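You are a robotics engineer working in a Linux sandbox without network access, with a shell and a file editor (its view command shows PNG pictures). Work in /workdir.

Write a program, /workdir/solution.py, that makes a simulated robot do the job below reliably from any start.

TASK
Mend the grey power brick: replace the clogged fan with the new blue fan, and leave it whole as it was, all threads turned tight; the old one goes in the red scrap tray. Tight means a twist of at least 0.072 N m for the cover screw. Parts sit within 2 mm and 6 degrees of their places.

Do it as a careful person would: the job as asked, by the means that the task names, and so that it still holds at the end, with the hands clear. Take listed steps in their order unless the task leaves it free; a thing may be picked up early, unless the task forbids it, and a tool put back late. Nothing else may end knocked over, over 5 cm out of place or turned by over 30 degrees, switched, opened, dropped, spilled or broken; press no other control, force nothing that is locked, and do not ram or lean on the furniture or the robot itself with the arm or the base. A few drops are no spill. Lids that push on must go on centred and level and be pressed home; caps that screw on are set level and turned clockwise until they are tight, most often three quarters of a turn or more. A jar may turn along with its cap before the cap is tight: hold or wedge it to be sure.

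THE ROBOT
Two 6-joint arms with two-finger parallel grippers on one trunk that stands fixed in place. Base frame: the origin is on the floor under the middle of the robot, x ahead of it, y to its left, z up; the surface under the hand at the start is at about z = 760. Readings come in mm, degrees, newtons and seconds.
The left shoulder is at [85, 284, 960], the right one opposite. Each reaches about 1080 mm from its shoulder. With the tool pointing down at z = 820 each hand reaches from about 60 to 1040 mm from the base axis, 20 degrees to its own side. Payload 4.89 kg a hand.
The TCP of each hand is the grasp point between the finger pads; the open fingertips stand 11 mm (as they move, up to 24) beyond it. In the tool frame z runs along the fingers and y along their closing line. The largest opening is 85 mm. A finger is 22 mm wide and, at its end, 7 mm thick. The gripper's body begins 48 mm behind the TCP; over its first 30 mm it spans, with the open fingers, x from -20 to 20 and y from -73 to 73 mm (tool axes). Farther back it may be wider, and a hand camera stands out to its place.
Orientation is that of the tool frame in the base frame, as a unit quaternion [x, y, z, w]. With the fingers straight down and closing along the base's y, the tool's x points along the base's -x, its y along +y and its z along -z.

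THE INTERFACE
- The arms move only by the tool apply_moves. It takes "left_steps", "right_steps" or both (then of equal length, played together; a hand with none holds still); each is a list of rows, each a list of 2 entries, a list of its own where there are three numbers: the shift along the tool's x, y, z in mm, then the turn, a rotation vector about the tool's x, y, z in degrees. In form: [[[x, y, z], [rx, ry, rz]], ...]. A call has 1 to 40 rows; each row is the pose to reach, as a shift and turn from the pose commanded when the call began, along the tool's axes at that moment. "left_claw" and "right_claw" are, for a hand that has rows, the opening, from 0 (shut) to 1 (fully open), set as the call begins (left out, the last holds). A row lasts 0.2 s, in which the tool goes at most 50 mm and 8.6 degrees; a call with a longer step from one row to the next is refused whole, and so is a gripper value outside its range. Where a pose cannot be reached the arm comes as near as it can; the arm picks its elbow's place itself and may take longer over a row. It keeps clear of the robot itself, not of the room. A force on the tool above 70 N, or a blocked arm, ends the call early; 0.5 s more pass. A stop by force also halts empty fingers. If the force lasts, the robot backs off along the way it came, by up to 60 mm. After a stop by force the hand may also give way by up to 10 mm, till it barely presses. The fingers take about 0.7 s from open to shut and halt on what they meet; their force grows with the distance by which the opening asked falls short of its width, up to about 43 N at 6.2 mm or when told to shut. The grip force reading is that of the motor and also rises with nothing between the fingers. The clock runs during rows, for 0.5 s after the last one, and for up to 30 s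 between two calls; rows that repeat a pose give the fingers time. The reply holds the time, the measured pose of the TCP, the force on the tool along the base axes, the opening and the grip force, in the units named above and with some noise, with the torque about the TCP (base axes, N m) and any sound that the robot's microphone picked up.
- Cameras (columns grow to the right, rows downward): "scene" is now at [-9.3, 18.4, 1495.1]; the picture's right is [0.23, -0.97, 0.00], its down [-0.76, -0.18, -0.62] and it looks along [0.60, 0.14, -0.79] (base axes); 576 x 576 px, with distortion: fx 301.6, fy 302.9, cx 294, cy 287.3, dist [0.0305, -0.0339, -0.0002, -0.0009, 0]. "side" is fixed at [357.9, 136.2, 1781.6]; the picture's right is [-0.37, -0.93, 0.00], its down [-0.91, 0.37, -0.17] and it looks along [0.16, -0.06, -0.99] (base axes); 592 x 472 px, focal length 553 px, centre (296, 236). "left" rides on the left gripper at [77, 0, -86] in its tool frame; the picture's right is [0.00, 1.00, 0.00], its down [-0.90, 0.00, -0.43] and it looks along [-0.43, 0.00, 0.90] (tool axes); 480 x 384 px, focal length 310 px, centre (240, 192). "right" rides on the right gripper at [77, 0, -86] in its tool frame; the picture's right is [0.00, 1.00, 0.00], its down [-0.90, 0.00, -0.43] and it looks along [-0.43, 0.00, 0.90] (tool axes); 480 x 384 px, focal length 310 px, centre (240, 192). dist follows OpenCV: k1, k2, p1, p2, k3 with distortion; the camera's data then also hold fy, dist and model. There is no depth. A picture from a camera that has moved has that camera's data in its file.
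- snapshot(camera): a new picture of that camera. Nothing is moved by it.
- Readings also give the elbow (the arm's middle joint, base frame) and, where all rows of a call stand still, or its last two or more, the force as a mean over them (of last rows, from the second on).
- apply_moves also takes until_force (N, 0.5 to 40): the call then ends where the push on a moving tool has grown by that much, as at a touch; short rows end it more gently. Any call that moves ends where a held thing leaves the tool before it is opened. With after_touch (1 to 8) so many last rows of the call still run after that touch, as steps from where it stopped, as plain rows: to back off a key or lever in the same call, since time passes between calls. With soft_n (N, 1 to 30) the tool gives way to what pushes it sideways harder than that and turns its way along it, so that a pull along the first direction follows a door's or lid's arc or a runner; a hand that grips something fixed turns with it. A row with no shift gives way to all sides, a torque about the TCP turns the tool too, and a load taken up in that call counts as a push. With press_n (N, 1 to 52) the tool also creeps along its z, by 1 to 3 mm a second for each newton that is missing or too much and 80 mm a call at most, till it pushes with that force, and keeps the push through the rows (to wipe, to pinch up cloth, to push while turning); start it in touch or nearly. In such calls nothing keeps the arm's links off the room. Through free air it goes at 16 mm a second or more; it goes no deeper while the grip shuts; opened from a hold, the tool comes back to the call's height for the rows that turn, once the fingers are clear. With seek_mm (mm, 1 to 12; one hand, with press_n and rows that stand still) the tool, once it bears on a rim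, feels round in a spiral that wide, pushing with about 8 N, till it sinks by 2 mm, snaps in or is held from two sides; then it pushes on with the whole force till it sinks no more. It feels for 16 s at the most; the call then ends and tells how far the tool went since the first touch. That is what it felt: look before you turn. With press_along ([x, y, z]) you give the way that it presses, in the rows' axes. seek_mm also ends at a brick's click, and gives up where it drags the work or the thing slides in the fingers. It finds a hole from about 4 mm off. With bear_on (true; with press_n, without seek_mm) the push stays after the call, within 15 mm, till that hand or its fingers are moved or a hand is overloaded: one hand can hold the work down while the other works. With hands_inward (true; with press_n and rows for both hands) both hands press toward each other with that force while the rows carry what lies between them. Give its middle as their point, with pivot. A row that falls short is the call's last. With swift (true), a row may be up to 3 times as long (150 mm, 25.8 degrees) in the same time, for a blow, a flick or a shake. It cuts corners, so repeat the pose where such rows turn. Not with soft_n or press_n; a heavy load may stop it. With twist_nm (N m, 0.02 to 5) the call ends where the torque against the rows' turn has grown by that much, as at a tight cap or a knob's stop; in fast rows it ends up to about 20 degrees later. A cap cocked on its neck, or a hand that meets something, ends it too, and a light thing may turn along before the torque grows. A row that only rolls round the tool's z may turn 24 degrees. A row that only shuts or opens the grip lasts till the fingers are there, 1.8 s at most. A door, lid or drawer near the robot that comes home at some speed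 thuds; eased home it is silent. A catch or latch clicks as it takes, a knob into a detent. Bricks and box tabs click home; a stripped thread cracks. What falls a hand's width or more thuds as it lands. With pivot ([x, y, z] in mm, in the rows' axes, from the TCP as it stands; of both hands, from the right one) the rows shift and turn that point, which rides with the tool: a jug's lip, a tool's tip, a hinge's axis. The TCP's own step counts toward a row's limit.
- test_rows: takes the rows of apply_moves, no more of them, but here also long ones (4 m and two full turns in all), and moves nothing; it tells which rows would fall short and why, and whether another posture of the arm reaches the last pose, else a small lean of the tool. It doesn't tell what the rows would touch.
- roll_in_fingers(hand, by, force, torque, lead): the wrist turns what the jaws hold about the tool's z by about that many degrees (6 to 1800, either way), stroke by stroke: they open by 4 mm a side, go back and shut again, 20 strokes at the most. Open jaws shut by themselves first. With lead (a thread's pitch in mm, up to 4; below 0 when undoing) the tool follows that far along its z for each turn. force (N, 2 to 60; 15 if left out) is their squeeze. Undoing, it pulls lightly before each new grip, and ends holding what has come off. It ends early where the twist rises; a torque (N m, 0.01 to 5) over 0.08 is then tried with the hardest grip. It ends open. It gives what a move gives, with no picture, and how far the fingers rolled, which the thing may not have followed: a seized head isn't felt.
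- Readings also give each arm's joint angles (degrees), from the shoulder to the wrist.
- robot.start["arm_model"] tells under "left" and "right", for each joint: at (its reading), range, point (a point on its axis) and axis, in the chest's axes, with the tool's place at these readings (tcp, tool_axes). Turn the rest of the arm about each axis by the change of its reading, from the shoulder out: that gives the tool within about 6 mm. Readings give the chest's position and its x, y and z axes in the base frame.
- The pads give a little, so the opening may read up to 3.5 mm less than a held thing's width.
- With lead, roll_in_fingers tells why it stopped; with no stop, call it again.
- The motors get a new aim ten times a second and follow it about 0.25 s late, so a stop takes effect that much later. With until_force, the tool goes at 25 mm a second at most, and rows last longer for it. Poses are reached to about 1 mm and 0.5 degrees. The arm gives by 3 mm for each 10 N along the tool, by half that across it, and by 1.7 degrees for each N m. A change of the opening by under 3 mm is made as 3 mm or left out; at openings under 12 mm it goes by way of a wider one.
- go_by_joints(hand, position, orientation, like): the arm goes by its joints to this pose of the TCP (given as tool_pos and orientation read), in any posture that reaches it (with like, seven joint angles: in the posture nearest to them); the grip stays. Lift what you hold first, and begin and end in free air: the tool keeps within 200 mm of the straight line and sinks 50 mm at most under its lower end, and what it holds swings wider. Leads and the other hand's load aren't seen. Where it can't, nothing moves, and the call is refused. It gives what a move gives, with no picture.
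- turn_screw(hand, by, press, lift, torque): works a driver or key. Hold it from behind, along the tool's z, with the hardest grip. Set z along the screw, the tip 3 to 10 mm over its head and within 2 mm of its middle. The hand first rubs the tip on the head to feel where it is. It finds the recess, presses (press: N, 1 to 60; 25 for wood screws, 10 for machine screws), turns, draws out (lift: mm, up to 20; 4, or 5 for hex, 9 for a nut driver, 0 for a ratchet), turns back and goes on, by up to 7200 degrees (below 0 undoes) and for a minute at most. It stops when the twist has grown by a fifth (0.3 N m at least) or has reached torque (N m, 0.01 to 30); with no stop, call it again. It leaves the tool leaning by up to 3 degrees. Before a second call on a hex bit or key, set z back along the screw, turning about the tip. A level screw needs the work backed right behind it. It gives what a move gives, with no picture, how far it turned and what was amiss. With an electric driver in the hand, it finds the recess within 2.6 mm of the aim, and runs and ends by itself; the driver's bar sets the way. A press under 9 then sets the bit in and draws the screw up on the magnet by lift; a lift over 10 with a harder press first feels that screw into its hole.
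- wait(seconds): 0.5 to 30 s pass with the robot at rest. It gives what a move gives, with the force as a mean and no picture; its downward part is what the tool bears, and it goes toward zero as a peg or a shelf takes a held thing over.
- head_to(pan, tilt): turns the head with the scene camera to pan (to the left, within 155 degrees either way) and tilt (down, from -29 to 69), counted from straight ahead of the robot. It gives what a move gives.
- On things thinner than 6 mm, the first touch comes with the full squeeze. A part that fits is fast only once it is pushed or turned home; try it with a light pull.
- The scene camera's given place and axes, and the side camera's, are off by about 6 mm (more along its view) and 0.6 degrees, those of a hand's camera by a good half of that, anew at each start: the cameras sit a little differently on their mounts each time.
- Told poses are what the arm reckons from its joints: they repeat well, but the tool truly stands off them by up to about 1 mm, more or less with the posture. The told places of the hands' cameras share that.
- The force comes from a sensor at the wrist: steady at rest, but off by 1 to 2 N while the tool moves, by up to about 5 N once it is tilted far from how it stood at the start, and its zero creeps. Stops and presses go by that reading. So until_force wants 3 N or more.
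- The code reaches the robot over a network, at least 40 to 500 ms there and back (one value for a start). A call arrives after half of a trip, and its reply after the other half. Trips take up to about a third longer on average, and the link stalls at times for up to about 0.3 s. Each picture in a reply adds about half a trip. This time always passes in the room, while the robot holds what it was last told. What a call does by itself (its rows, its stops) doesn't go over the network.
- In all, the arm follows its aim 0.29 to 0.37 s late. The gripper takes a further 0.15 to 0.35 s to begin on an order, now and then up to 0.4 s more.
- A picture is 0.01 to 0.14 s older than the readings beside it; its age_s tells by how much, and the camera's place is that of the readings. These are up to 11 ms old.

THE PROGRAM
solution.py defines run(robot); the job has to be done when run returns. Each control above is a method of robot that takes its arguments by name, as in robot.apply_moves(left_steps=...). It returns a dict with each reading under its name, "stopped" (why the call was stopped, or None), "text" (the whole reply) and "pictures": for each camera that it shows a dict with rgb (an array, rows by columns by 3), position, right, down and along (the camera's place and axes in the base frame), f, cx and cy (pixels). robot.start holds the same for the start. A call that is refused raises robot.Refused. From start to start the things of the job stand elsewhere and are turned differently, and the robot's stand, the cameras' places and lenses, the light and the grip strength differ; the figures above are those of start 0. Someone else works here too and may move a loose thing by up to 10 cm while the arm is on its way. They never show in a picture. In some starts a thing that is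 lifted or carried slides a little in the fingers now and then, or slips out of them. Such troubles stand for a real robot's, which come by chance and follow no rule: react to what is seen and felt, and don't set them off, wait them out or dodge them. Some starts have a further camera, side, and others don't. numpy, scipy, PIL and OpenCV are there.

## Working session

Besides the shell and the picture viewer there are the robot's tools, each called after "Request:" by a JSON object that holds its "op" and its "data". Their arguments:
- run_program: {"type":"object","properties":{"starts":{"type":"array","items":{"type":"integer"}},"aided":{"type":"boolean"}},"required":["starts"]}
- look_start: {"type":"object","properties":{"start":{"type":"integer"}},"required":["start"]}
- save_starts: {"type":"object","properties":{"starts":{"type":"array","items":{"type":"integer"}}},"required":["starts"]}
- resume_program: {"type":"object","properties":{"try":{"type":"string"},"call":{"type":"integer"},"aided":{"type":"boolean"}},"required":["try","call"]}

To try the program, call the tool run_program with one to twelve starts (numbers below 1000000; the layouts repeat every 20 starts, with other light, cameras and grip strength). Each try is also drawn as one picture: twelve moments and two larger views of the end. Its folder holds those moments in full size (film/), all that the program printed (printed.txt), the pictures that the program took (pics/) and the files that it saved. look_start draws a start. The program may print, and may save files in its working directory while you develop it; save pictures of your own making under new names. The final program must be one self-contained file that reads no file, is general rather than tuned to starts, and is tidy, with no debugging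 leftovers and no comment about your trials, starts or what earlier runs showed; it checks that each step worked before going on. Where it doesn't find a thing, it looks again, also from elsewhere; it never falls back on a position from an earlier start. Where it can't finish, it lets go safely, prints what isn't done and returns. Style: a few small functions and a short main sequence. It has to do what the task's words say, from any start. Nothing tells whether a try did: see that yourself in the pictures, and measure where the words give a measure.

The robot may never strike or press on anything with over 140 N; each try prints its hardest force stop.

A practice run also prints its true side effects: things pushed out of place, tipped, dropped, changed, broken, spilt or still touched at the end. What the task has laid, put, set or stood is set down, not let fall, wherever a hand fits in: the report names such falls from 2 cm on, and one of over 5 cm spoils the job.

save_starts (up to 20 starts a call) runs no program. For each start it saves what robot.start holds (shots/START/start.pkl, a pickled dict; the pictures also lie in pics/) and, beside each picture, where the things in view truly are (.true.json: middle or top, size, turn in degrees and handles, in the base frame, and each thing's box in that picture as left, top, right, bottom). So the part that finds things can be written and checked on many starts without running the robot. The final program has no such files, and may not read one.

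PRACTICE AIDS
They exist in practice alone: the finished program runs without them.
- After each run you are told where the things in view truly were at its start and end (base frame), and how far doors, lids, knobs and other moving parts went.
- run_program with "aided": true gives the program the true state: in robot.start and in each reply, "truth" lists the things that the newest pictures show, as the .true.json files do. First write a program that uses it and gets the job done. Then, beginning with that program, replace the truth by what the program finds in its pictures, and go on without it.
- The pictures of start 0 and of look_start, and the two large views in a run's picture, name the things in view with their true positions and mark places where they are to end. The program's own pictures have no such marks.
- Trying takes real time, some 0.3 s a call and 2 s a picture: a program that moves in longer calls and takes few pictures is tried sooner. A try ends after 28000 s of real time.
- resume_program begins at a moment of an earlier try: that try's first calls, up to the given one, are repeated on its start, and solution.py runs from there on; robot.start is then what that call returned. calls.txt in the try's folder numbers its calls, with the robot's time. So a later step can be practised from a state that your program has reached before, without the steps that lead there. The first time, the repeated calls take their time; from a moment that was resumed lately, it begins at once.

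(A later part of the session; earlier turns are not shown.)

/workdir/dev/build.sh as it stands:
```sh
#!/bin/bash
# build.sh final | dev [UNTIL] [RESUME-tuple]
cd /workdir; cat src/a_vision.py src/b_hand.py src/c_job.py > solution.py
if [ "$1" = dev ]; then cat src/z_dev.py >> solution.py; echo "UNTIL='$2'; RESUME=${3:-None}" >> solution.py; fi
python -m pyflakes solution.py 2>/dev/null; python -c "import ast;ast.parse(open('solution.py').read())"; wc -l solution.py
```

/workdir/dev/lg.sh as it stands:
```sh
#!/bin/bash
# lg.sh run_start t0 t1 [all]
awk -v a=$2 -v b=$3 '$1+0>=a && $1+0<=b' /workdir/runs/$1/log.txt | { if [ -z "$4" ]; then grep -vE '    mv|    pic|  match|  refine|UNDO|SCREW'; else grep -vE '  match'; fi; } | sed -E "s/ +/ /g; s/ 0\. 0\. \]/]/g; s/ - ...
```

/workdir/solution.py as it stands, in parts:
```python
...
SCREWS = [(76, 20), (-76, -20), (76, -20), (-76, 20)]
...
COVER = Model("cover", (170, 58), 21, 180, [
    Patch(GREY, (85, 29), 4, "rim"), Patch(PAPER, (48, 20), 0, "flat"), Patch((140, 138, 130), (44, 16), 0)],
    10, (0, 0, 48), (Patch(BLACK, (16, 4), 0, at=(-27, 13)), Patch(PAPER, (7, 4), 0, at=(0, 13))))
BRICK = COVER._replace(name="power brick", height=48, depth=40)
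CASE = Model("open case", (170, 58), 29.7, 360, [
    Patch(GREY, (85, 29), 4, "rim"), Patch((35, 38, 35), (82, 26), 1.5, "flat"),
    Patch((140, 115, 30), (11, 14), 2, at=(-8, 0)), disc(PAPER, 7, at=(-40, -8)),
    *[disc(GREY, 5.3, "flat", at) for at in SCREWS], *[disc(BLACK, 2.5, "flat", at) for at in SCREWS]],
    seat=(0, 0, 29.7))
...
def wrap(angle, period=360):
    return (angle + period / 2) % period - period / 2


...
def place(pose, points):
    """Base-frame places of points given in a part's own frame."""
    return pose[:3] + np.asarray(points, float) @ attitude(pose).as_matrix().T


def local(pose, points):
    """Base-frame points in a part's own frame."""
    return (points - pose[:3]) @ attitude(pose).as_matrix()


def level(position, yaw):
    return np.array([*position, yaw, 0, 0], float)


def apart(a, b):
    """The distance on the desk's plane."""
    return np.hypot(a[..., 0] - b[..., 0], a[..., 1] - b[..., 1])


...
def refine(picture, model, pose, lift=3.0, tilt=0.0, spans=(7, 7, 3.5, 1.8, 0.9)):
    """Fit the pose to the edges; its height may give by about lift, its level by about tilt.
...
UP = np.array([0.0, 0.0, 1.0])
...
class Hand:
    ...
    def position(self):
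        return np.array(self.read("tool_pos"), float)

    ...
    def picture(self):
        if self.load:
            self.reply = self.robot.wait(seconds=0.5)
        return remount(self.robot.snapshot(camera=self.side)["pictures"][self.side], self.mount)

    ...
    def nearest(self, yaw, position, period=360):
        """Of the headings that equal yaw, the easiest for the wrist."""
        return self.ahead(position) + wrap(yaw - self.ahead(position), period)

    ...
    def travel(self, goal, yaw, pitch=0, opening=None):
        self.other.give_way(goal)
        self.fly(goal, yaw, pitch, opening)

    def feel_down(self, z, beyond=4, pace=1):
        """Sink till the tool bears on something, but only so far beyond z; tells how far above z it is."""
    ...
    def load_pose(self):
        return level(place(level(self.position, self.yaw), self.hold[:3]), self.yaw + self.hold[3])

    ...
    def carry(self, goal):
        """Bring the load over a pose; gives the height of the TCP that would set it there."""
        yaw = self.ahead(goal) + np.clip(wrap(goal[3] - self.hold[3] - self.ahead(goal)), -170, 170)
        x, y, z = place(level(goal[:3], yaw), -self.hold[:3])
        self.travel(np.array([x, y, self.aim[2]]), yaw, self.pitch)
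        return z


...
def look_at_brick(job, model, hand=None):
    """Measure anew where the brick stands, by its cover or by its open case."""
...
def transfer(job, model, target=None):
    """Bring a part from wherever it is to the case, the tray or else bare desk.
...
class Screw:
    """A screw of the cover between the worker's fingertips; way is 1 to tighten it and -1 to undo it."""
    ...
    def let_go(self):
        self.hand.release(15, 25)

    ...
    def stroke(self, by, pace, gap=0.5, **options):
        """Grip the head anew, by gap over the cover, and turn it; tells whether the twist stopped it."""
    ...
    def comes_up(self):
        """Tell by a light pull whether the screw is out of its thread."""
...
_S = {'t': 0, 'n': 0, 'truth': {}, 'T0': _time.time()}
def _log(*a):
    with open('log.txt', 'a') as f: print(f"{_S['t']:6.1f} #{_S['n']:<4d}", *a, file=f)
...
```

View /workdir/dev/a.png

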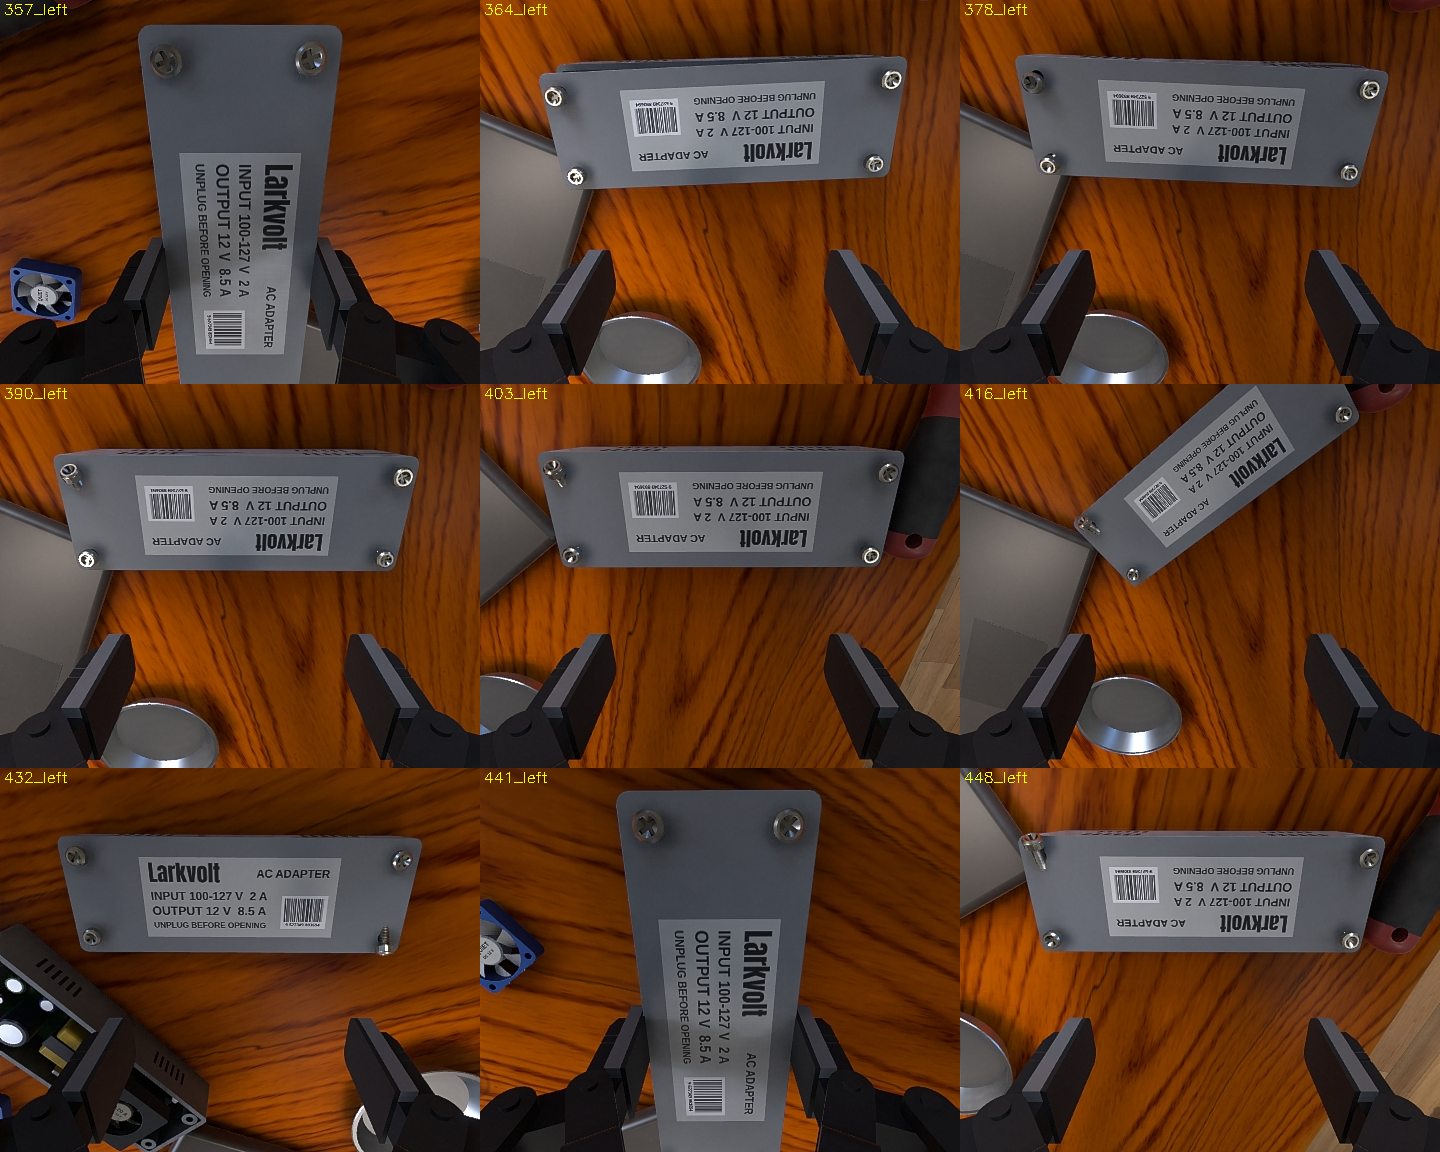

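```bash
cd /workdir && cat > dev/exp3.py <<'EOF'
_V = {'k': 0}
_rng = np.random.default_rng()
_C3 = [(*c, 0) for c in SCREWS]
def _cov():
    T = _S['truth']; b = [t for t in T if t['name'] == 'grey power brick']
    if not b: return 'no truth'
    B = level([*b[0]['centre'][:2], 760], b[0]['yaw'])
    return str(b[0]['centre']) + str(b[0]['yaw']) + ' '.join('(%.0f %.0f %.0f t%d)' % (*local(B, np.array(t['centre'])), t['tilt']) for t in T if t['name'] in ('brick cover', 'cover screw'))
def _d(a, b): return np.array([*local(a, b[:3]), wrap(b[3] - a[3])]).round(2)
def from_end(job, model):
    hand, seat = job.worker, job.seat(COVER)
    hand.travel(seat[:3] + 16 * UP, hand.nearest(seat[3], seat, 180), opening=85)
    ag, pose = refine(hand.picture(), model, job.seat(model), spans=(1.8, 0.9))
    _log('END', model.name, round(ag, 2), _d(job.seat(model), pose))
    return pose
_lab = look_at_brick
def lower_cover(hand, z):
    seat = _V['job'].seat(COVER)
    hand.feel_down(z + 6.5, beyond=0); errs = []
    for _ in range(8):
        errs.append(_d(seat, hand.load_pose()))
        if apart(place(hand.load_pose(), _C3), place(seat, _C3)).max() < 0.3: break
        hand.carry(seat)
    _log('ERRS', *errs)
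    _V['txt'] = f"gap {hand.position[2] - z:.1f} F {hand.force - hand.tare:.1f}"
    return True
def free(job):
    for corner in SCREWS:
        screw = Screw(job, corner, -1)
        screw.stroke(1, 24)
        for k in range(5):
            if screw.comes_up(): break
            screw.stroke(30, 5, twist_nm=0.06)
        _log('FREED after', k); screw.let_go()
def cover_sits(job):
    before = job.seat(COVER)
    look_at_brick(job, BRICK)
    seat = job.seat(COVER)
    agreement, pose = refine(job.worker.picture(), COVER, seat, tilt=3, spans=(3.5, 1.8, 0.9))
    h = np.array([place(pose, (*corner, 0))[2] - seat[2] for corner in SCREWS])
    _log('RESULT', _V['txt'], 'h', h.round(1), 'kick', _d(before, seat), _cov())
    free(job)
    return agreement > 0.4 and h.max() < 1.5
def cycles(job):
    _V['job'] = job
    for k in range(CYCLES):
        look_at_brick(job, BRICK); from_end(job, COVER)
        transfer(job, COVER)
        look_at_brick(job, CASE); from_end(job, CASE)
        transfer(job, COVER, CASE)
STEPS = [survey, make_room, get_bearings, undo_screws, cycles]
EOF
dev/build.sh dev && echo "EXP='/workdir/dev/exp3.py'; CYCLES=2" >> solution.py
```

```text
1220 solution.py
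```

Request:
{"op": "run_program", "data": {"starts": [10,12,14,16], "aided": true}}

```text
start 10: the program ran to its end; ended at 606 s after 339 calls; force stops 0; side effects: none; picture: runs/051_start10/film.png
truly, at the start (base frame, mm): grey power brick middle [669.0, 68.0, 777.0], turned -150.0 degrees; new blue fan middle [777.0, 274.0, 765.0], turned -29.0 degrees; brick cover middle [669.0, 68.0, 797.0], turned -150.0 degrees; cover screw middle [725.0, 123.0, 799.0], turned -150.0 degrees; cover screw middle [745.0, 88.0, 799.0], turned -150.0 degrees; cover screw middle [593.0, 47.0, 799.0], turned -150.0 degrees; cover screw middle [614.0, 12.0, 799.0], turned -150.0 degrees; scrap top [399.0, -59.0, 764.0], turned -104.0 degrees; cleaning cloth middle [588.0, -308.0, 761.0], its own corners [[576.0, -194.0, 761.0], [477.0, -317.0, 761.0], [598.0, -417.0, 761.0], [697.0, -294.0, 761.0]], 100% lying open; laptop power button middle [761.0, -126.0, 769.0], slid to -0.0 (shut 0.0, open 2.0); laptop lid middle [913.0, -202.0, 881.0], turned to 108.1 degrees (shut 0.0, open 125.0); cross screwdriver middle [542.0, 89.0, 775.0], turned -139.0 degrees; pen middle [682.0, -399.0, 765.0], turned -127.0 degrees; stapler arm middle [784.0, -418.0, 801.0], turned to -0.0 degrees (shut 0.0, open 9.0); stapler middle [785.0, -417.0, 776.0], turned -123.0 degrees; red scrap tray middle [399.0, -59.0, 771.0], turned -104.0 degrees
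truly, at the end (base frame, mm): grey power brick middle [692.0, -10.0, 777.0], turned -133.0 degrees; new blue fan middle [777.0, 274.0, 765.0], turned -29.0 degrees; brick cover middle [692.0, -10.0, 797.0], turned -133.0 degrees; cover screw middle [729.0, 59.0, 802.0], turned 84.0 degrees; cover screw middle [759.0, 32.0, 802.0], turned 89.0 degrees; cover screw middle [625.0, -51.0, 802.0], turned 85.0 degrees; cover screw middle [654.0, -79.0, 802.0], turned 119.0 degrees; scrap top [399.0, -59.0, 764.0], turned -104.0 degrees; laptop power button middle [761.0, -125.0, 769.0], slid to -0.0 (shut 0.0, open 2.0); laptop lid middle [913.0, -202.0, 881.0], turned to 108.1 degrees (shut 0.0, open 125.0); laptop middle [921.0, -56.0, 768.0], turned 177.0 degrees; parts dish middle [937.0, 138.0, 770.0], turned -135.0 degrees; cross screwdriver middle [542.0, 89.0, 775.0], turned -139.0 degrees; kitchen scale tare button middle [473.0, -791.0, 719.0], slid to -0.0 (shut 0.0, open 2.0)
truly, parts that move: laptop power button slides from 0 (shut) to 2 (open) mm: -0 at the start, -0 to -0 on the way, -0 at the end; laptop lid turns from 0 (shut) to 125 (open) degrees: 108.1 at the start, 108.1 to 108.1 on the way, 108.1 at the end; stapler arm turns from 0 (shut) to 9 (open) degrees: -0 at the start, -0 to -0 on the way, -0 at the end; blower rotor turns from 0 (shut) to 360 (open) degrees: -0 at the start, -0 to -0 on the way, -0 at the end; kitchen scale tare button slides from 0 (shut) to 2 (open) mm: -0 at the start, -0 to -0 on the way, -0 at the end
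done 603.0 real 1042

start 12: the program ran to its end; ended at 626 s after 312 calls; force stops 0; side effects: none; picture: runs/051_start12/film.png
truly, at the start (base frame, mm): grey power brick middle [783.0, 151.0, 777.0], turned -141.0 degrees; new blue fan middle [615.0, 32.0, 765.0], turned -89.0 degrees; brick cover middle [783.0, 151.0, 797.0], turned -141.0 degrees; cover screw middle [712.0, 119.0, 799.0], turned -141.0 degrees; scrap top [458.0, -114.0, 764.0], turned 171.0 degrees; cleaning cloth middle [623.0, -343.0, 761.0], its own corners [[611.0, -229.0, 761.0], [513.0, -352.0, 761.0], [634.0, -452.0, 761.0], [732.0, -330.0, 761.0]], 100% lying open; laptop power button middle [796.0, -161.0, 769.0], slid to -0.0 (shut 0.0, open 2.0); cross screwdriver middle [606.0, 129.0, 775.0], turned -142.0 degrees; laptop lid middle [948.0, -237.0, 881.0], turned to 108.1 degrees (shut 0.0, open 125.0); pen middle [718.0, -435.0, 765.0], turned -127.0 degrees; red scrap tray middle [458.0, -114.0, 771.0], turned 171.0 degrees; stapler arm middle [820.0, -454.0, 801.0], turned to -0.0 degrees (shut 0.0, open 9.0); stapler middle [820.0, -452.0, 776.0], turned -123.0 degrees; laptop middle [956.0, -92.0, 768.0], turned 177.0 degrees
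truly, at the end (base frame, mm): grey power brick middle [786.0, 152.0, 777.0], turned -140.0 degrees; new blue fan middle [615.0, 32.0, 765.0], turned -89.0 degrees; brick cover middle [786.0, 152.0, 797.0], turned -140.0 degrees; cover screw middle [831.0, 216.0, 802.0], turned 78.0 degrees; cover screw middle [857.0, 185.0, 802.0], turned 69.0 degrees; cover screw middle [715.0, 118.0, 802.0], turned 55.0 degrees; cover screw middle [741.0, 88.0, 802.0], turned 51.0 degrees; scrap top [458.0, -114.0, 764.0], turned 171.0 degrees; parts dish middle [972.0, 103.0, 770.0], turned -135.0 degrees; cross screwdriver middle [606.0, 129.0, 775.0], turned -142.0 degrees; laptop middle [956.0, -92.0, 768.0], turned 177.0 degrees; base cover middle [1218.0, 170.0, 800.0], turned -138.0 degrees; yellow cloth middle [1084.0, 453.0, 774.0], its own corners [[1142.0, 494.0, 761.0], [1059.0, 482.0, 761.0], [991.0, 364.0, 761.0], [1193.0, 442.0, 761.0]], 26% lying open
truly, parts that move: laptop power button slides from 0 (shut) to 2 (open) mm: -0 at the start, -0 to -0 on the way, -0 at the end; laptop lid turns from 0 (shut) to 125 (open) degrees: 108.1 at the start, 108.1 to 108.1 on the way, 108.1 at the end; stapler arm turns from 0 (shut) to 9 (open) degrees: -0 at the start, -0 to -0 on the way, -0 at the end; blower rotor turns from 0 (shut) to 360 (open) degrees: -0 at the start, -0 to -0 on the way, -0 at the end
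done 621.8 real 1033

start 14: the program ran to its end; ended at 817 s after 479 calls; force stops 0; side effects: none; picture: runs/051_start14/film.png
truly, at the start (base frame, mm): grey power brick middle [706.0, 53.0, 777.0], turned -138.0 degrees; new blue fan middle [579.0, -47.0, 765.0], turned 113.0 degrees; brick cover middle [706.0, 53.0, 797.0], turned -138.0 degrees; cover screw middle [750.0, 118.0, 799.0], turned -138.0 degrees; cover screw middle [776.0, 88.0, 799.0], turned -138.0 degrees; cover screw middle [636.0, 18.0, 799.0], turned -138.0 degrees; cover screw middle [662.0, -12.0, 799.0], turned -138.0 degrees; scrap top [438.0, -80.0, 764.0], turned 125.0 degrees; cleaning cloth middle [623.0, -343.0, 761.0], its own corners [[611.0, -229.0, 761.0], [513.0, -352.0, 761.0], [633.0, -453.0, 761.0], [732.0, -330.0, 761.0]], 100% lying open; cross screwdriver middle [623.0, 115.0, 775.0], turned -149.0 degrees; laptop power button middle [796.0, -161.0, 769.0], slid to -0.0 (shut 0.0, open 2.0); red scrap tray middle [438.0, -80.0, 771.0], turned 125.0 degrees; pen middle [718.0, -435.0, 765.0], turned -127.0 degrees; laptop lid middle [948.0, -237.0, 881.0], turned to 108.1 degrees (shut 0.0, open 125.0); stapler arm middle [819.0, -454.0, 801.0], turned to -0.0 degrees (shut 0.0, open 9.0); stapler middle [820.0, -453.0, 776.0], turned -123.0 degrees
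truly, at the end (base frame, mm): grey power brick middle [702.0, 45.0, 777.0], turned -136.0 degrees; new blue fan middle [579.0, -47.0, 765.0], turned 113.0 degrees; brick cover middle [702.0, 45.0, 797.0], turned -136.0 degrees; cover screw middle [771.0, 83.0, 802.0], turned 61.0 degrees; cover screw middle [634.0, 6.0, 802.0], turned 78.0 degrees; cover screw middle [662.0, -22.0, 802.0], turned 115.0 degrees; scrap top [438.0, -80.0, 764.0], turned 125.0 degrees; cross screwdriver middle [623.0, 115.0, 775.0], turned -149.0 degrees; parts dish middle [972.0, 103.0, 770.0], turned -135.0 degrees; laptop power button middle [796.0, -161.0, 769.0], slid to -0.0 (shut 0.0, open 2.0); laptop middle [956.0, -92.0, 768.0], turned 177.0 degrees; laptop lid middle [948.0, -237.0, 881.0], turned to 108.1 degrees (shut 0.0, open 125.0)
truly, parts that move: laptop power button slides from 0 (shut) to 2 (open) mm: -0 at the start, -0 to -0 on the way, -0 at the end; laptop lid turns from 0 (shut) to 125 (open) degrees: 108.1 at the start, 108.1 to 108.1 on the way, 108.1 at the end; stapler arm turns from 0 (shut) to 9 (open) degrees: -0 at the start, -0 to -0 on the way, -0 at the end; blower rotor turns from 0 (shut) to 360 (open) degrees: -0 at the start, -0 to -0 on the way, -0 at the end
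done 814.1 real 1338

start 16: the program ran to its end; ended at 603 s after 318 calls; force stops 0; side effects: none; picture: runs/051_start16/film.png
truly, at the start (base frame, mm): grey power brick middle [767.0, 108.0, 777.0], turned -121.0 degrees; new blue fan middle [657.0, -23.0, 765.0], turned 98.0 degrees; brick cover middle [767.0, 108.0, 797.0], turned -121.0 degrees; cover screw middle [790.0, 183.0, 799.0], turned -121.0 degrees; cover screw middle [711.0, 53.0, 799.0], turned -121.0 degrees; cover screw middle [745.0, 32.0, 799.0], turned -121.0 degrees; scrap top [462.0, -152.0, 764.0], turned -143.0 degrees; red scrap tray middle [462.0, -152.0, 771.0], turned -143.0 degrees; cleaning cloth middle [623.0, -343.0, 761.0], its own corners [[611.0, -229.0, 761.0], [513.0, -352.0, 761.0], [634.0, -452.0, 761.0], [732.0, -330.0, 761.0]], 100% lying open; cross screwdriver middle [574.0, 103.0, 775.0], turned -138.0 degrees; laptop power button middle [796.0, -161.0, 769.0], slid to -0.0 (shut 0.0, open 2.0); pen middle [718.0, -435.0, 765.0], turned -127.0 degrees; laptop lid middle [948.0, -237.0, 881.0], turned to 108.1 degrees (shut 0.0, open 125.0)
truly, at the end (base frame, mm): grey power brick middle [767.0, 110.0, 777.0], turned -120.0 degrees; new blue fan middle [657.0, -23.0, 765.0], turned 98.0 degrees; brick cover middle [767.0, 110.0, 797.0], turned -120.0 degrees; cover screw middle [787.0, 186.0, 802.0], turned 96.0 degrees; cover screw middle [822.0, 166.0, 802.0], turned 97.0 degrees; cover screw middle [713.0, 54.0, 802.0], turned -61.0 degrees; cover screw middle [747.0, 35.0, 802.0], turned 95.0 degrees; scrap top [462.0, -152.0, 764.0], turned -143.0 degrees; parts dish middle [972.0, 103.0, 770.0], turned -135.0 degrees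; cross screwdriver middle [574.0, 103.0, 775.0], turned -138.0 degrees; laptop middle [956.0, -92.0, 768.0], turned 177.0 degrees
truly, parts that move: laptop power button slides from 0 (shut) to 2 (open) mm: -0 at the start, -0 to -0 on the way, -0 at the end; laptop lid turns from 0 (shut) to 125 (open) degrees: 108.1 at the start, 108.1 to 108.1 on the way, 108.1 at the end
done 599.9 real 1010
```

```bash
cd /workdir; for s in 10 12 14 16; do echo == $s; grep -E "RESULT|END|ERRS|FREED|RAISED|rescue" runs/051_start$s/log.txt | sed -E 's/ +/ /g' | cut -c1-260; done
```

```text
== 10
 292.6 #137 END cover 0.97 [ 0.08 0. 0.28 -0.1 ]
 320.7 #151 END open case 0.95 [-0.2 -0.17 0.69 -0.05]
 345.2 #169 ERRS [-0.27 -0.33 6.63 0.04] [-0.26 -0.11 6.43 0.01]
 349.6 #173 RESULT gap 6.4 F -0.4 h [0.1 0.2 0.1 0.2] kick [-0.18 -0.06 0. 0.02] [669.0, 66.0, 777.0]-150.0(0 0 37 t0) (-76 -20 42 t0) (-76 20 42 t0) (76 -20 42 t0) (76 21 42 t0)
 364.6 #183 FREED after 0
 382.1 #194 FREED after 0
 401.0 #205 FREED after 0
 419.8 #216 FREED after 0
 426.5 #221 END cover 0.96 [-0.1 -0.13 0.3 -0.13]
 471.1 #247 END open case 0.97 [ 0.03 -0.23 0.55 -0.09]
 505.7 #274 ERRS [-0.2 -0.02 6.54 0.17] [-0.29 0.19 6.34 -0.3 ] [-0.15 0.2 6.44 -0.19] [-0.14 0.06 6.24 0.28] [-0.29 0.19 6.24 -0.19] [ 0.63 -0.58 6.54 0.28] [-0.18 -0.16 6.54 -0.19] [-0.04 -0.14 6.54 -0.19]
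 510.3 #278 RESULT gap 6.4 F -1.1 h [ 0.1 0.2 0.4 -0.1] kick [-3.58 2.63 0. 7.4 ] [693.0, -8.0, 777.0]-133.0(0 0 37 t0) (-76 -20 42 t0) (-76 20 42 t0) (76 -20 42 t0) (76 19 42 t0)
 525.8 #288 FREED after 0
 544.6 #299 FREED after 0
 569.5 #315 FREED after 1
 601.6 #336 FREED after 2
== 12
 317.9 #137 END cover 0.99 [-0.33 0.03 0.01 -0.05]
 347.6 #151 END open case 0.97 [-0.33 -0.22 0.43 -0.03]
 382.1 #174 ERRS [-0.38 0.18 6.34 0.08] [-0.38 0.18 6.44 0.08] [-0.44 0.11 6.14 0.19] [-0.52 0.17 6.24 0.19] [ 1.07 -0.12 6.84 -0.39] [0.36 0.74 6.74 0.08] [-0.22 0.05 6.24 0.08]
 386.9 #178 RESULT gap 6.2 F -0.9 h [-0.3 0.3 -0.2 0.2] kick [0.44 0.24 0. 0.08] [786.0, 153.0, 777.0]-140.0(1 0 37 t0) (-76 -20 42 t0) (-75 19 42 t0) (76 -20 42 t0) (76 21 42 t0)
 404.6 #188 FREED after 0
 424.8 #199 FREED after 0
 445.1 #210 FREED after 0
 465.9 #221 FREED after 0
 473.7 #226 END cover 0.96 [ 0.01 -0.13 -0.01 -0.03]
 503.6 #240 END open case 0.96 [-0.02 -0.08 0.29 -0.05]
 536.5 #262 ERRS [ 0.14 -0.3 6.92 -0.11] [ 0.14 -0.3 7.02 -0.11] [ 0.07 -0.38 6.72 0.4 ] [ 0.14 -0.3 6.62 -0.11] [-0.4 0.15 6.62 -0.11] [-0.09 -0.11 6.52 -0.11]
 541.3 #266 RESULT gap 6.5 F -0.2 h [-0.3 0.4 -0.2 0.3] kick [0.18 0.03 0. 0. ] [786.0, 152.0, 777.0]-140.0(0 0 37 t0) (-76 -20 42 t0) (-76 20 42 t0) (76 -20 42 t0) (76 19 42 t0)
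 559.0 #276 FREED after 0
 579.2 #287 FREED after 0
 599.7 #298 FREED after 0
 620.3 #309 FREED after 0
== 14
 282.2 #136 END cover 0.98 [-0.42 -0.3 -0.11 -0. ]
 309.8 #150 END open case 0.92 [ 0.21 -0.12 0.41 -0.04]
 343.2 #177 ERRS [ 0.26 0.57 6.56 -0.19] [ 0.12 0.56 6.46 -0.19] [ 0.2 0.5 6.36 -0.19] [-0.62 -0.25 6.26 0.32] [-0.33 -0.38 7.06 -0.19] [-0.34 -0.24 6.86 0.32] [ 0.32 0.78 6.26 -0.04] [-0.49 0.04 6.16 -0.04]
 347.2 #181 RESULT gap 6.6 F -0.7 h [5.8 0.5 3.6 2.8] kick [0.05 1.58 0. 2.17] [707.0, 50.0, 777.0]-136.0(0 0 41 t3) (-76 -20 42 t0) (-76 21 42 t0) (75 -21 44 t7) (76 18 48 t8)
 375.1 #201 FREED after 2
 392.4 #212 FREED after 0
 409.9 #223 FREED after 0
 427.1 #234 FREED after 0
 431.6 #237 rescue (cover) -> None
 483.0 #268 ERRS [ 0.34 -0.57 6.24 -0.43] [ 0.2 -0.71 6.04 0.08] [0.05 0.14 6.64 0.08]
 487.2 #272 RESULT gap 6.6 F -0.5 h [0. 0.1 0.1 0. ] kick [0.2 0.14 0. 0.05] [703.0, 47.0, 777.0]-136.0(0 0 37 t0) (-76 -21 42 t0) (-76 19 42 t0) (75 -20 42 t0) (75 20 42 t0)
 508.8 #287 FREED after 1
 525.6 #298 FREED after 0
 543.5 #309 FREED after 0
 562.4 #320 FREED after 0
 569.3 #325 END cover 0.98 [ 0.17 0.14 0.08 -0.07]
 598.2 #339 END open case 0.95 [ 0.02 -0.05 0.39 -0.04]
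 631.6 #366 ERRS [-0.39 0.33 6.46 -0.22] [-0.46 0.26 6.46 -0.22] [-0.61 0.12 6.26 0.25] [ 0.32 -0.37 6.56 -0.22] [ 0.39 -0.16 6.96 0.25] [-0.18 0.26 6.56 -0.22] [ 0.03 -0.37 6.76 0.29] [ 0.11 0.12 6.76 -0.37]
 636.0 #370 RESULT gap 6.5 F -0.6 h [ 0. -0.2 -0. -0.2] kick [ 0.63 -0.17 0. -0.24] [702.0, 45.0, 777.0]-136.0(0 0 37 t0) (-77 20 42 t0) (75 -20 42 t0) (75 20 42 t0)
 650.5 #380 FREED after 0
 769.6 #449 FREED after 4
 788.2 #460 FREED after 0
 813.0 #476 FREED after 1
== 16
 312.1 #141 END cover 0.98 [ 0.42 -0.16 0.29 -0.1 ]
 342.1 #155 END open case 0.97 [ 0.23 -0.22 0.51 -0.04]
 375.1 #180 ERRS [ 0.36 -0.25 6.83 0.03] [ 0.31 -0.16 6.53 0.03] [ 0.31 -0.16 6.43 0.03] [ 0.36 -0.25 6.33 0.13] [0.38 0.34 6.83 0.03] [0.33 0.42 6.73 0.13] [0.33 0.42 6.73 0.13] [-0.86 0.09 6.53 -0.48]
 379.8 #184 RESULT gap 6.3 F -0.8 h [ 0.1 0.1 0.2 -0.1] kick [-0.29 -0.13 0. -0.45] [769.0, 109.0, 777.0]-120.0(0 0 37 t0) (-76 -21 42 t0) (-77 19 42 t0) (76 -20 42 t0) (76 21 42 t0)
 396.1 #194 FREED after 0
 415.3 #205 FREED after 0
 434.5 #216 FREED after 0
 454.1 #227 FREED after 0
 461.3 #232 END cover 0.98 [ 0.35 -0.45 0.25 -0.02]
 489.4 #246 END open case 0.96 [ 0.49 -0.19 0.48 -0.11]
 518.9 #268 ERRS [-0.47 0.19 6.81 0.08] [0.42 0.23 6.51 0.08] [0.38 0.32 6.41 0.08] [0.51 0.28 6.31 0.08] [-0.68 -0.04 7.11 0.08] [0.16 0.09 6.61 0.08]
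 523.6 #272 RESULT gap 6.6 F -0.7 h [0.4 0.3 0.4 0.3] kick [ 0.28 0.33 0. -0.09] [768.0, 110.0, 777.0]-119.0(0 0 37 t0) (-76 -19 42 t0) (-77 20 42 t0) (76 -21 42 t0) (76 19 42 t0)
 540.3 #282 FREED after 0
 559.2 #293 FREED after 0
 578.4 #304 FREED after 0
 598.4 #315 FREED after 0
```

```bash
cd /workdir && W=175 dev/lg.sh 051_start10 468 511 all | grep -vE "free_spot|read_way" | cut -c1-175; echo; W=175 dev/lg.sh 051_start14 328 348 all | grep -E "mv|pic"
```

```text
 468.7 #244 mv l 4 {swift: 1} [713.8, -42.3, 854.7] j7 -24.8 F [-1.2, 0.1, -0.5] Tz 0.0 op 84.8 gf 0.0 
 468.7 #245 pic left 285_left.png
 468.7 #245 refine (open case [688.88 -8.02 789.62 219.82]) -> (0.93 [688.28 -9.32 790.19 219.72])
 468.7 #245 locate (left open case [668.87 63.51 789.62 210.09]) -> [688.28 -9.32 789.62 219.72]
 471.1 #246 mv l 6 {swift: 1, claw: 1.0} [688.3, -9.3, 824.5] j7 64.1 F [-0.1, -0.1, 0.8] Tz 0.0 op 84.8 gf 0.0 
 471.1 #247 pic left 287_left.png
 471.1 #247 refine (open case [688.28 -9.32 789.62 219.72]) {spans: (1.8, 0.9)} -> (0.97 [688.11 -9.16 790.17 219.63])
 471.1 #247 END open case 0.97 [ 0.03 -0.23 0.55 -0.09]
 473.1 #248 mv l 5 {swift: 1} [715.2, -41.6, 854.4] j7 -24.7 F [0.2, 0.2, 0.1] Tz -0.01 op 84.8 gf 0.1 
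 473.1 #249 pic left 289_left.png
 473.1 #249 refine (open case [688.28 -9.32 789.62 219.72]) -> (0.93 [688.2 -9.33 790.12 219.74])
 473.1 #249 locate (left open case [688.28 -9.32 789.62 219.72]) -> [688.2 -9.33 789.62 219.74]
 474.9 #250 mv l 3 {swift: 1} [715.5, -41.7, 1049.7] j7 -24.6 F [-0.2, -0.7, -0.1] Tz -0.01 op 84.8 gf 0.0 
 476.7 #251 mv l 4 {swift: 1} [868.0, 163.4, 1049.7] j7 -21.9 F [-0.4, 0.1, -0.6] Tz -0.01 op 84.8 gf 0.0 
 478.2 #252 mv l 4 {swift: 1} [871.9, 161.0, 846.0] j7 -21.9 F [-0.6, -0.7, 0.6] Tz 0.01 op 84.8 gf 0.0 
 478.2 #253 pic left 293_left.png
 478.2 #253 refine (cover [835.69 183.22 780.92 239.67]) -> (0.97 [835. 182.77 781.07 239.28])
 478.2 #253 locate (left cover [835.69 183.22 780.92 239.67]) -> [835. 182.77 780.92 239.28]
 478.2 #254 pic left 294_left.png
 481.2 #255 mv l 6 {swift: 1, claw: 0.847} [835.1, 182.3, 845.1] j7 66.9 F [-0.6, 0.0, 0.7] Tz 0.0 op 72.0 gf 0.0 
 484.2 #256 mv l 11 {until_force: 8} [835.2, 182.4, 790.8] j7 66.8 F [0.0, -0.5, 0.3] Tz 0.0 op 72.0 gf 0.1 
 486.5 #257 mv l 1 {claw: 0.0} [835.3, 182.3, 790.3] j7 66.8 F [0.0, -1.0, 0.7] Tz 0.0 op 58.0 gf 32.8 
 486.5 #257 grip (left cover [835. 182.77 780.92 239.28] 59.28) -> True
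 488.2 #258 mv l 5 [834.9, 182.7, 838.4] j7 66.9 F [-0.2, 0.7, -0.9] Tz -0.01 op 58.0 gf 32.7 
 488.2 #258 pick_up (cover left [688.28 -9.32 807.92 219.72]) -> left
 489.4 #260 pic left 301_left.png
 489.4 #260 refine (cover [834.6 183.17 828.72 239.28]) {tilt: 3, spans: (3.5, 1.8, 0.9)} -> (0.91 [835.28 183.03 828.8 239.34 0.26 -0.49])
 489.4 #260 refine (cover [835.69 185. 828.72 239.28]) {tilt: 3, spans: (3.5, 1.8, 0.9)} -> (0.91 [835.28 183.03 828.8 239.34 0.27 -0.5 ])
 489.4 #260 measure_load (left) -> True
 492.2 #261 mv l 9 [687.7, -9.4, 838.1] j7 63.9 F [-0.3, -0.4, 0.0] Tz 0.0 op 58.0 gf 32.4 
 492.2 #261 carry (left [688.2 -9.33 807.92 219.74]) -> 817.21
 493.3 #263 pic left 304_left.png
 493.3 #263 refine (cover [688.17 -9.11 828.7 219.78]) {tilt: 3, spans: (3.5, 1.8, 0.9)} -> (0.89 [688.44 -9.28 828.84 219.8 0.07 0.29])
 493.3 #263 refine (cover [689.8 -7.75 828.7 219.78]) {tilt: 3, spans: (3.5, 1.8, 0.9)} -> (0.90 [688.44 -9.28 828.86 219.8 0.06 0.3 ])
 493.3 #263 measure_load (left) -> True
 494.5 #264 mv l 1 [687.7, -9.4, 837.8] j7 64.1 F [-0.3, 0.1, 0.1] Tz 0.0 op 58.0 gf 33.1 
 494.5 #264 carry (left [688.2 -9.33 807.92 219.74]) -> 817.06
 495.6 #265 mv l 2 {until_force: 8} [687.8, -9.4, 830.0] j7 64.0 F [-0.3, -0.6, -0.4] Tz 0.01 op 58.0 gf 32.1 
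 497.8 #266 mv l 7 {until_force: 4} [687.6, -9.2, 823.6] j7 64.1 F [-0.1, 0.3, -0.7] Tz 0.0 op 58.0 gf 32.7 
 497.8 #266 feel_down (left 823.56) {beyond: 0} -> 0.04
 498.9 #267 mv l 1 [687.8, -9.3, 823.4] j7 63.6 F [-0.7, 0.6, 0.2] Tz 0.0 op 58.0 gf 32.7 
 498.9 #267 carry (left [688.2 -9.33 807.92 219.74]) -> 817.06
 499.8 #268 mv l 1 [687.7, -9.4, 823.5] j7 63.7 F [-0.2, -0.2, 0.0] Tz 0.0 op 58.0 gf 32.5 
 499.8 #268 carry (left [688.2 -9.33 807.92 219.74]) -> 817.06
 500.8 #269 mv l 1 [687.6, -9.3, 823.3] j7 64.1 F [-0.3, 0.1, 0.0] Tz 0.01 op 58.0 gf 33.1 
 500.8 #269 carry (left [688.2 -9.33 807.92 219.74]) -> 817.06
 501.8 #270 mv l 1 [687.8, -9.3, 823.3] j7 63.7 F [-0.6, -0.3, -0.1] Tz 0.0 op 58.0 gf 32.4 
 501.8 #270 carry (left [688.2 -9.33 807.92 219.74]) -> 817.06
 502.8 #271 mv l 1 [686.6, -9.3, 823.6] j7 64.3 F [-0.1, 0.0, 0.2] Tz 0.0 op 58.0 gf 32.6 
 502.8 #271 carry (left [688.2 -9.33 807.92 219.74]) -> 817.06
 503.8 #272 mv l 1 [687.5, -9.1, 823.6] j7 63.6 F [-0.3, -0.2, -0.1] Tz 0.0 op 58.0 gf 32.7 
 503.8 #272 carry (left [688.2 -9.33 807.92 219.74]) -> 817.06
 504.8 #273 mv l 1 [687.4, -9.2, 823.6] j7 63.8 F [0.0, 0.0, -0.2] Tz 0.0 op 58.0 gf 32.7 
 504.8 #273 carry (left [688.2 -9.33 807.92 219.74]) -> 817.06
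 505.7 #274 mv l 1 [687.6, -9.3, 823.5] j7 64.2 F [0.2, -0.3, -0.4] Tz 0.0 op 58.0 gf 32.4 
 505.7 #274 carry (left [688.2 -9.33 807.92 219.74]) -> 817.06
 505.7 #274 ERRS [-0.2 -0.02 6.54 0.17] [-0.29 0.19 6.34 -0.3 ] [-0.15 0.2 6.44 -0.19] [-0.14 0.06 6.24 0.28] [-0.29 0.19 6.24 -0.19] [ 0.63 -0.58 6.54 0.28] [-0.18 -0.16 6.54
 507.7 #275 mv l 4 {claw: 0.847} [687.3, -9.0, 878.3] j7 64.2 F [-0.2, 0.6, 0.1] Tz -0.02 op 72.0 gf 0.1 
 510.3 #276 mv l 6 {swift: 1, claw: 1.0} [714.2, -41.8, 873.0] j7 -24.8 F [-0.5, 0.0, 0.1] Tz -0.01 op 85.2 gf 0.0 
 510.3 #277 pic left 318_left.png
 510.3 #277 refine (power brick [692.74 -7.54 807.92 228.11]) -> (0.98 [692.63 -9.06 808.17 227.14])
 510.3 #277 locate (left power brick [688.2 -9.33 807.92 219.74]) -> [692.63 -9.06 807.92 227.14]
 510.3 #278 pic left 319_left.png
 510.3 #278 refine (cover [692.63 -9.06 807.92 227.14]) {tilt: 3, spans: (3.5, 1.8, 0.9)} -> (0.98 [692.71 -9.1 808.07 227.1 -0.08 -0.34])
 510.3 #278 RESULT gap 6.4 F -1.1 h [ 0.1 0.2 0.4 -0.1] kick [-3.58 2.63 0. 7.4 ] [693.0, -8.0, 777.0]-133.0(0 0 37 t0) (-76 -20 42 t0) (-76 20 42 t0) (76 -20 42 t0) (76 19 42

 330.5 #164 mv l 9 {swift: 1} [706.0, 50.4, 837.3] j7 -117.8 F [0.1, 0.2, -0.6] Tz -0.01 op 57.9 gf 35.6 
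 331.6 #166 pic left 200_left.png
 332.7 #167 mv l 1 [705.2, 50.3, 838.2] j7 -118.2 F [0.1, 0.1, -1.1] Tz -0.02 op 57.9 gf 35.7 
 333.8 #168 mv l 2 {until_force: 8} [705.0, 50.7, 829.0] j7 -118.4 F [-0.2, -0.4, -0.3] Tz 0.01 op 57.9 gf 35.9 
 335.7 #169 mv l 6 {until_force: 4} [705.4, 49.7, 823.1] j7 -118.1 F [-0.1, -0.2, -0.8] Tz -0.01 op 57.9 gf 35.6 
 336.8 #170 mv l 1 [705.5, 49.8, 823.0] j7 -118.2 F [-0.3, 0.1, -0.7] Tz 0.01 op 57.9 gf 36.2 
 337.7 #171 mv l 1 [705.4, 49.8, 822.9] j7 -118.2 F [-0.1, 0.2, -0.4] Tz 0.01 op 57.9 gf 35.7 
 338.6 #172 mv l 1 [705.5, 50.9, 822.8] j7 -117.9 F [0.1, -0.2, -0.7] Tz 0.0 op 57.9 gf 35.8 
 339.5 #173 mv l 1 [705.2, 50.8, 823.6] j7 -118.2 F [-0.2, 0.2, -0.9] Tz -0.01 op 57.9 gf 35.1 
 340.4 #174 mv l 1 [705.3, 50.7, 823.4] j7 -117.7 F [0.1, 0.0, -0.9] Tz -0.01 op 57.9 gf 35.4 
 341.4 #175 mv l 1 [705.5, 49.5, 822.8] j7 -118.3 F [-0.4, 0.0, -0.7] Tz 0.01 op 57.9 gf 36.1 
 342.3 #176 mv l 1 [705.6, 50.6, 822.7] j7 -118.2 F [-0.2, -0.2, -0.7] Tz 0.01 op 57.9 gf 35.7 
 343.2 #177 mv l 1 [704.6, 50.5, 823.1] j7 -118.1 F [0.1, -0.3, -0.9] Tz 0.0 op 57.9 gf 35.4 
 345.1 #178 mv l 4 {claw: 0.847} [704.9, 50.5, 878.8] j7 -118.3 F [-0.3, -0.2, -0.5] Tz -0.03 op 72.0 gf 0.1 
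 347.2 #179 mv l 6 {swift: 1, claw: 1.0} [734.2, 19.4, 872.4] j7 -26.4 F [-0.1, 0.4, -0.4] Tz -0.01 op 85.1 gf 0.1 
 347.2 #180 pic left 214_left.png
 347.2 #181 pic left 215_left.png
```

```bash
cd /workdir && cat runs/047_start10/printed.txt runs/048_start14/printed.txt runs/049_start16/printed.txt runs/046_start10/printed.txt| cut -c1-200; echo; awk '$1+0>=650 && $1+0<=772' runs/051_start14/log.txt | grep -E "UNDO|comes_up|feel_down|locate" | sed -E "s/ +/ /g; s/'//g" | cut -c1-150
```

```text
820.4 -2.2 (0 0 41 t0) (76 -19 42 t0) (76 20 42 t0) 
820.3 0.2 (0 0 40 t1) (76 -20 42 t0) (76 20 42 t0) 
819.6 2.7 (-0 1 40 t1) (76 -19 42 t0) (76 21 42 t0) 
819.4 1.4 (-0 1 39 t1) (76 -19 42 t0) (76 21 42 t0) 
818.6 4.0 (0 0 39 t1) (76 -20 42 t0) (76 20 42 t0) 
818.5 5.7 (0 0 39 t1) (76 -20 42 t0) (76 20 42 t0) 
818.6 6.5 (0 0 39 t1) (76 -20 42 t0) (76 20 42 t0) 
874.5 -0.2 (-1 -1 39 t3) (-75 -19 43 t6) (-76 19 42 t1) (76 -20 42 t0) (76 20 42 t0) 
820.2 -0.1 (-1 2 41 t1) (-76 -20 42 t0) (-76 20 42 t0) (77 -16 43 t1) (76 23 43 t1) 
820.0 1.3 (-1 2 41 t1) (-76 -20 42 t0) (-76 20 42 t0) (77 -16 44 t1) (76 23 44 t1) 
820.1 4.0 (-1 2 41 t1) (-76 -20 42 t0) (-76 20 42 t0) (77 -16 43 t1) (76 23 44 t1) 
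820.1 4.1 (-1 2 41 t1) (-76 -20 42 t0) (-76 20 42 t0) (77 -16 43 t1) (76 23 44 t1) 
820.1 6.5 (-1 2 41 t1) (-77 -20 42 t0) (-76 20 42 t0) (77 -15 44 t1) (76 23 44 t1) 
877.0 -0.8 (0 0 38 t1) (-76 -19 42 t0) (-76 21 42 t0) (76 -19 43 t7) (76 20 42 t0) 
820.7 -0.5 (0 0 41 t2) (-76 -20 42 t1) (76 -20 45 t2) (76 21 45 t9) 
820.0 -0.1 (0 0 41 t2) (-76 -21 42 t0) (77 -19 45 t2) (75 22 46 t9) 
819.5 2.6 (0 0 40 t2) (-76 -21 42 t0) (76 -18 44 t2) (75 22 45 t10) 
819.4 2.9 (0 0 40 t2) (-76 -21 42 t0) (76 -20 44 t2) (75 22 44 t10) 
819.1 5.1 (0 0 40 t2) (-76 -20 42 t0) (77 -18 44 t2) (75 23 44 t10) 
818.4 5.9 (1 1 39 t1) (-76 -20 42 t0) (76 -20 42 t0) (75 22 43 t11) 
818.3 7.6 (0 0 39 t1) (-76 -21 42 t0) (76 -20 42 t0) (75 22 43 t10) 
875.3 0.4 (0 0 37 t0) (-76 -21 42 t0) (-76 20 42 t0) (76 -20 42 t0) (76 20 42 t0) 
[(np.float64(-0.5), np.float64(-0.8), np.float64(39.0), -148, 3), (np.float64(-75.2), np.float64(-20.3), np.float64(43.0), -70, 6), (np.float64(-76.3), np.float64(19.4), np.float64(42.0), 180, 0), (np

 650.5 #380 comes_up () -> True
 655.3 #383 locate (left power brick [702.23 44.78 807.82 224.24 0. 0. ]) -> [701.9 43.45 807.82 224.49 0. 0. ]
 662.7 #386 feel_down (left 832.03) -> 0.57
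 670.1 #391 locate (left power brick [701.9 43.45 807.82 224.49 0. 0. ]) -> [702. 43.39 807.82 224.45 0. 0. ]
 677.4 #394 feel_down (left 832.03) -> 0.17
 677.4 #394 UNDO 1 {} False turned 330 past 0.0 brick -136.0 Tz 0.01 gf 0.0 z 0.0 
 680.1 #397 comes_up () -> False
 689.1 #402 locate (left power brick [702. 43.39 807.82 224.45 0. 0. ]) -> [701.95 43.84 807.82 224.53 0. 0. ]
 696.8 #405 feel_down (left 832.03) -> 0.17
 696.8 #405 UNDO 30 {twist_nm: 0.06} False turned 330 past 0.0 brick -136.0 Tz 0.02 gf 0.1 z 0.0 
 699.5 #408 comes_up () -> False
 708.0 #413 locate (left power brick [701.95 43.84 807.82 224.53 0. 0. ]) -> [702.14 43.57 807.82 224.41 0. 0. ]
 715.2 #416 feel_down (left 832.03) -> 0.27
 715.2 #416 UNDO 30 {twist_nm: 0.06} False turned 330 past 0.0 brick -136.0 Tz 0.01 gf 0.0 z 0.0 
 717.9 #419 comes_up () -> False
 726.5 #424 locate (left power brick [702.14 43.57 807.82 224.41 0. 0. ]) -> [702.06 43.38 807.82 224.38 0. 0. ]
 733.2 #427 feel_down (left 832.03) -> 0.37
 733.2 #427 UNDO 30 {twist_nm: 0.06} False turned 330 past 0.0 brick -136.0 Tz 0.01 gf 0.0 z 0.0 
 736.0 #430 comes_up () -> False
 744.4 #435 locate (left power brick [702.06 43.38 807.82 224.38 0. 0. ]) -> [702.16 43.63 807.82 224.46 0. 0. ]
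 751.6 #438 feel_down (left 832.03) -> 0.17
 751.6 #438 UNDO 30 {twist_nm: 0.06} False turned 330 past 0.0 brick -136.0 Tz -0.01 gf 0.2 z 0.0 
 754.4 #441 comes_up () -> False
 762.4 #446 locate (left power brick [702.16 43.63 807.82 224.46 0. 0. ]) -> [701.88 43.76 807.82 224.35 0. 0. ]
 769.6 #449 feel_down (left 832.03) -> 0.27
 769.6 #449 UNDO 30 {twist_nm: 0.06} False turned 330 past 0.0 brick -136.0 Tz 0.01 gf 0.1 z 0.0 
```

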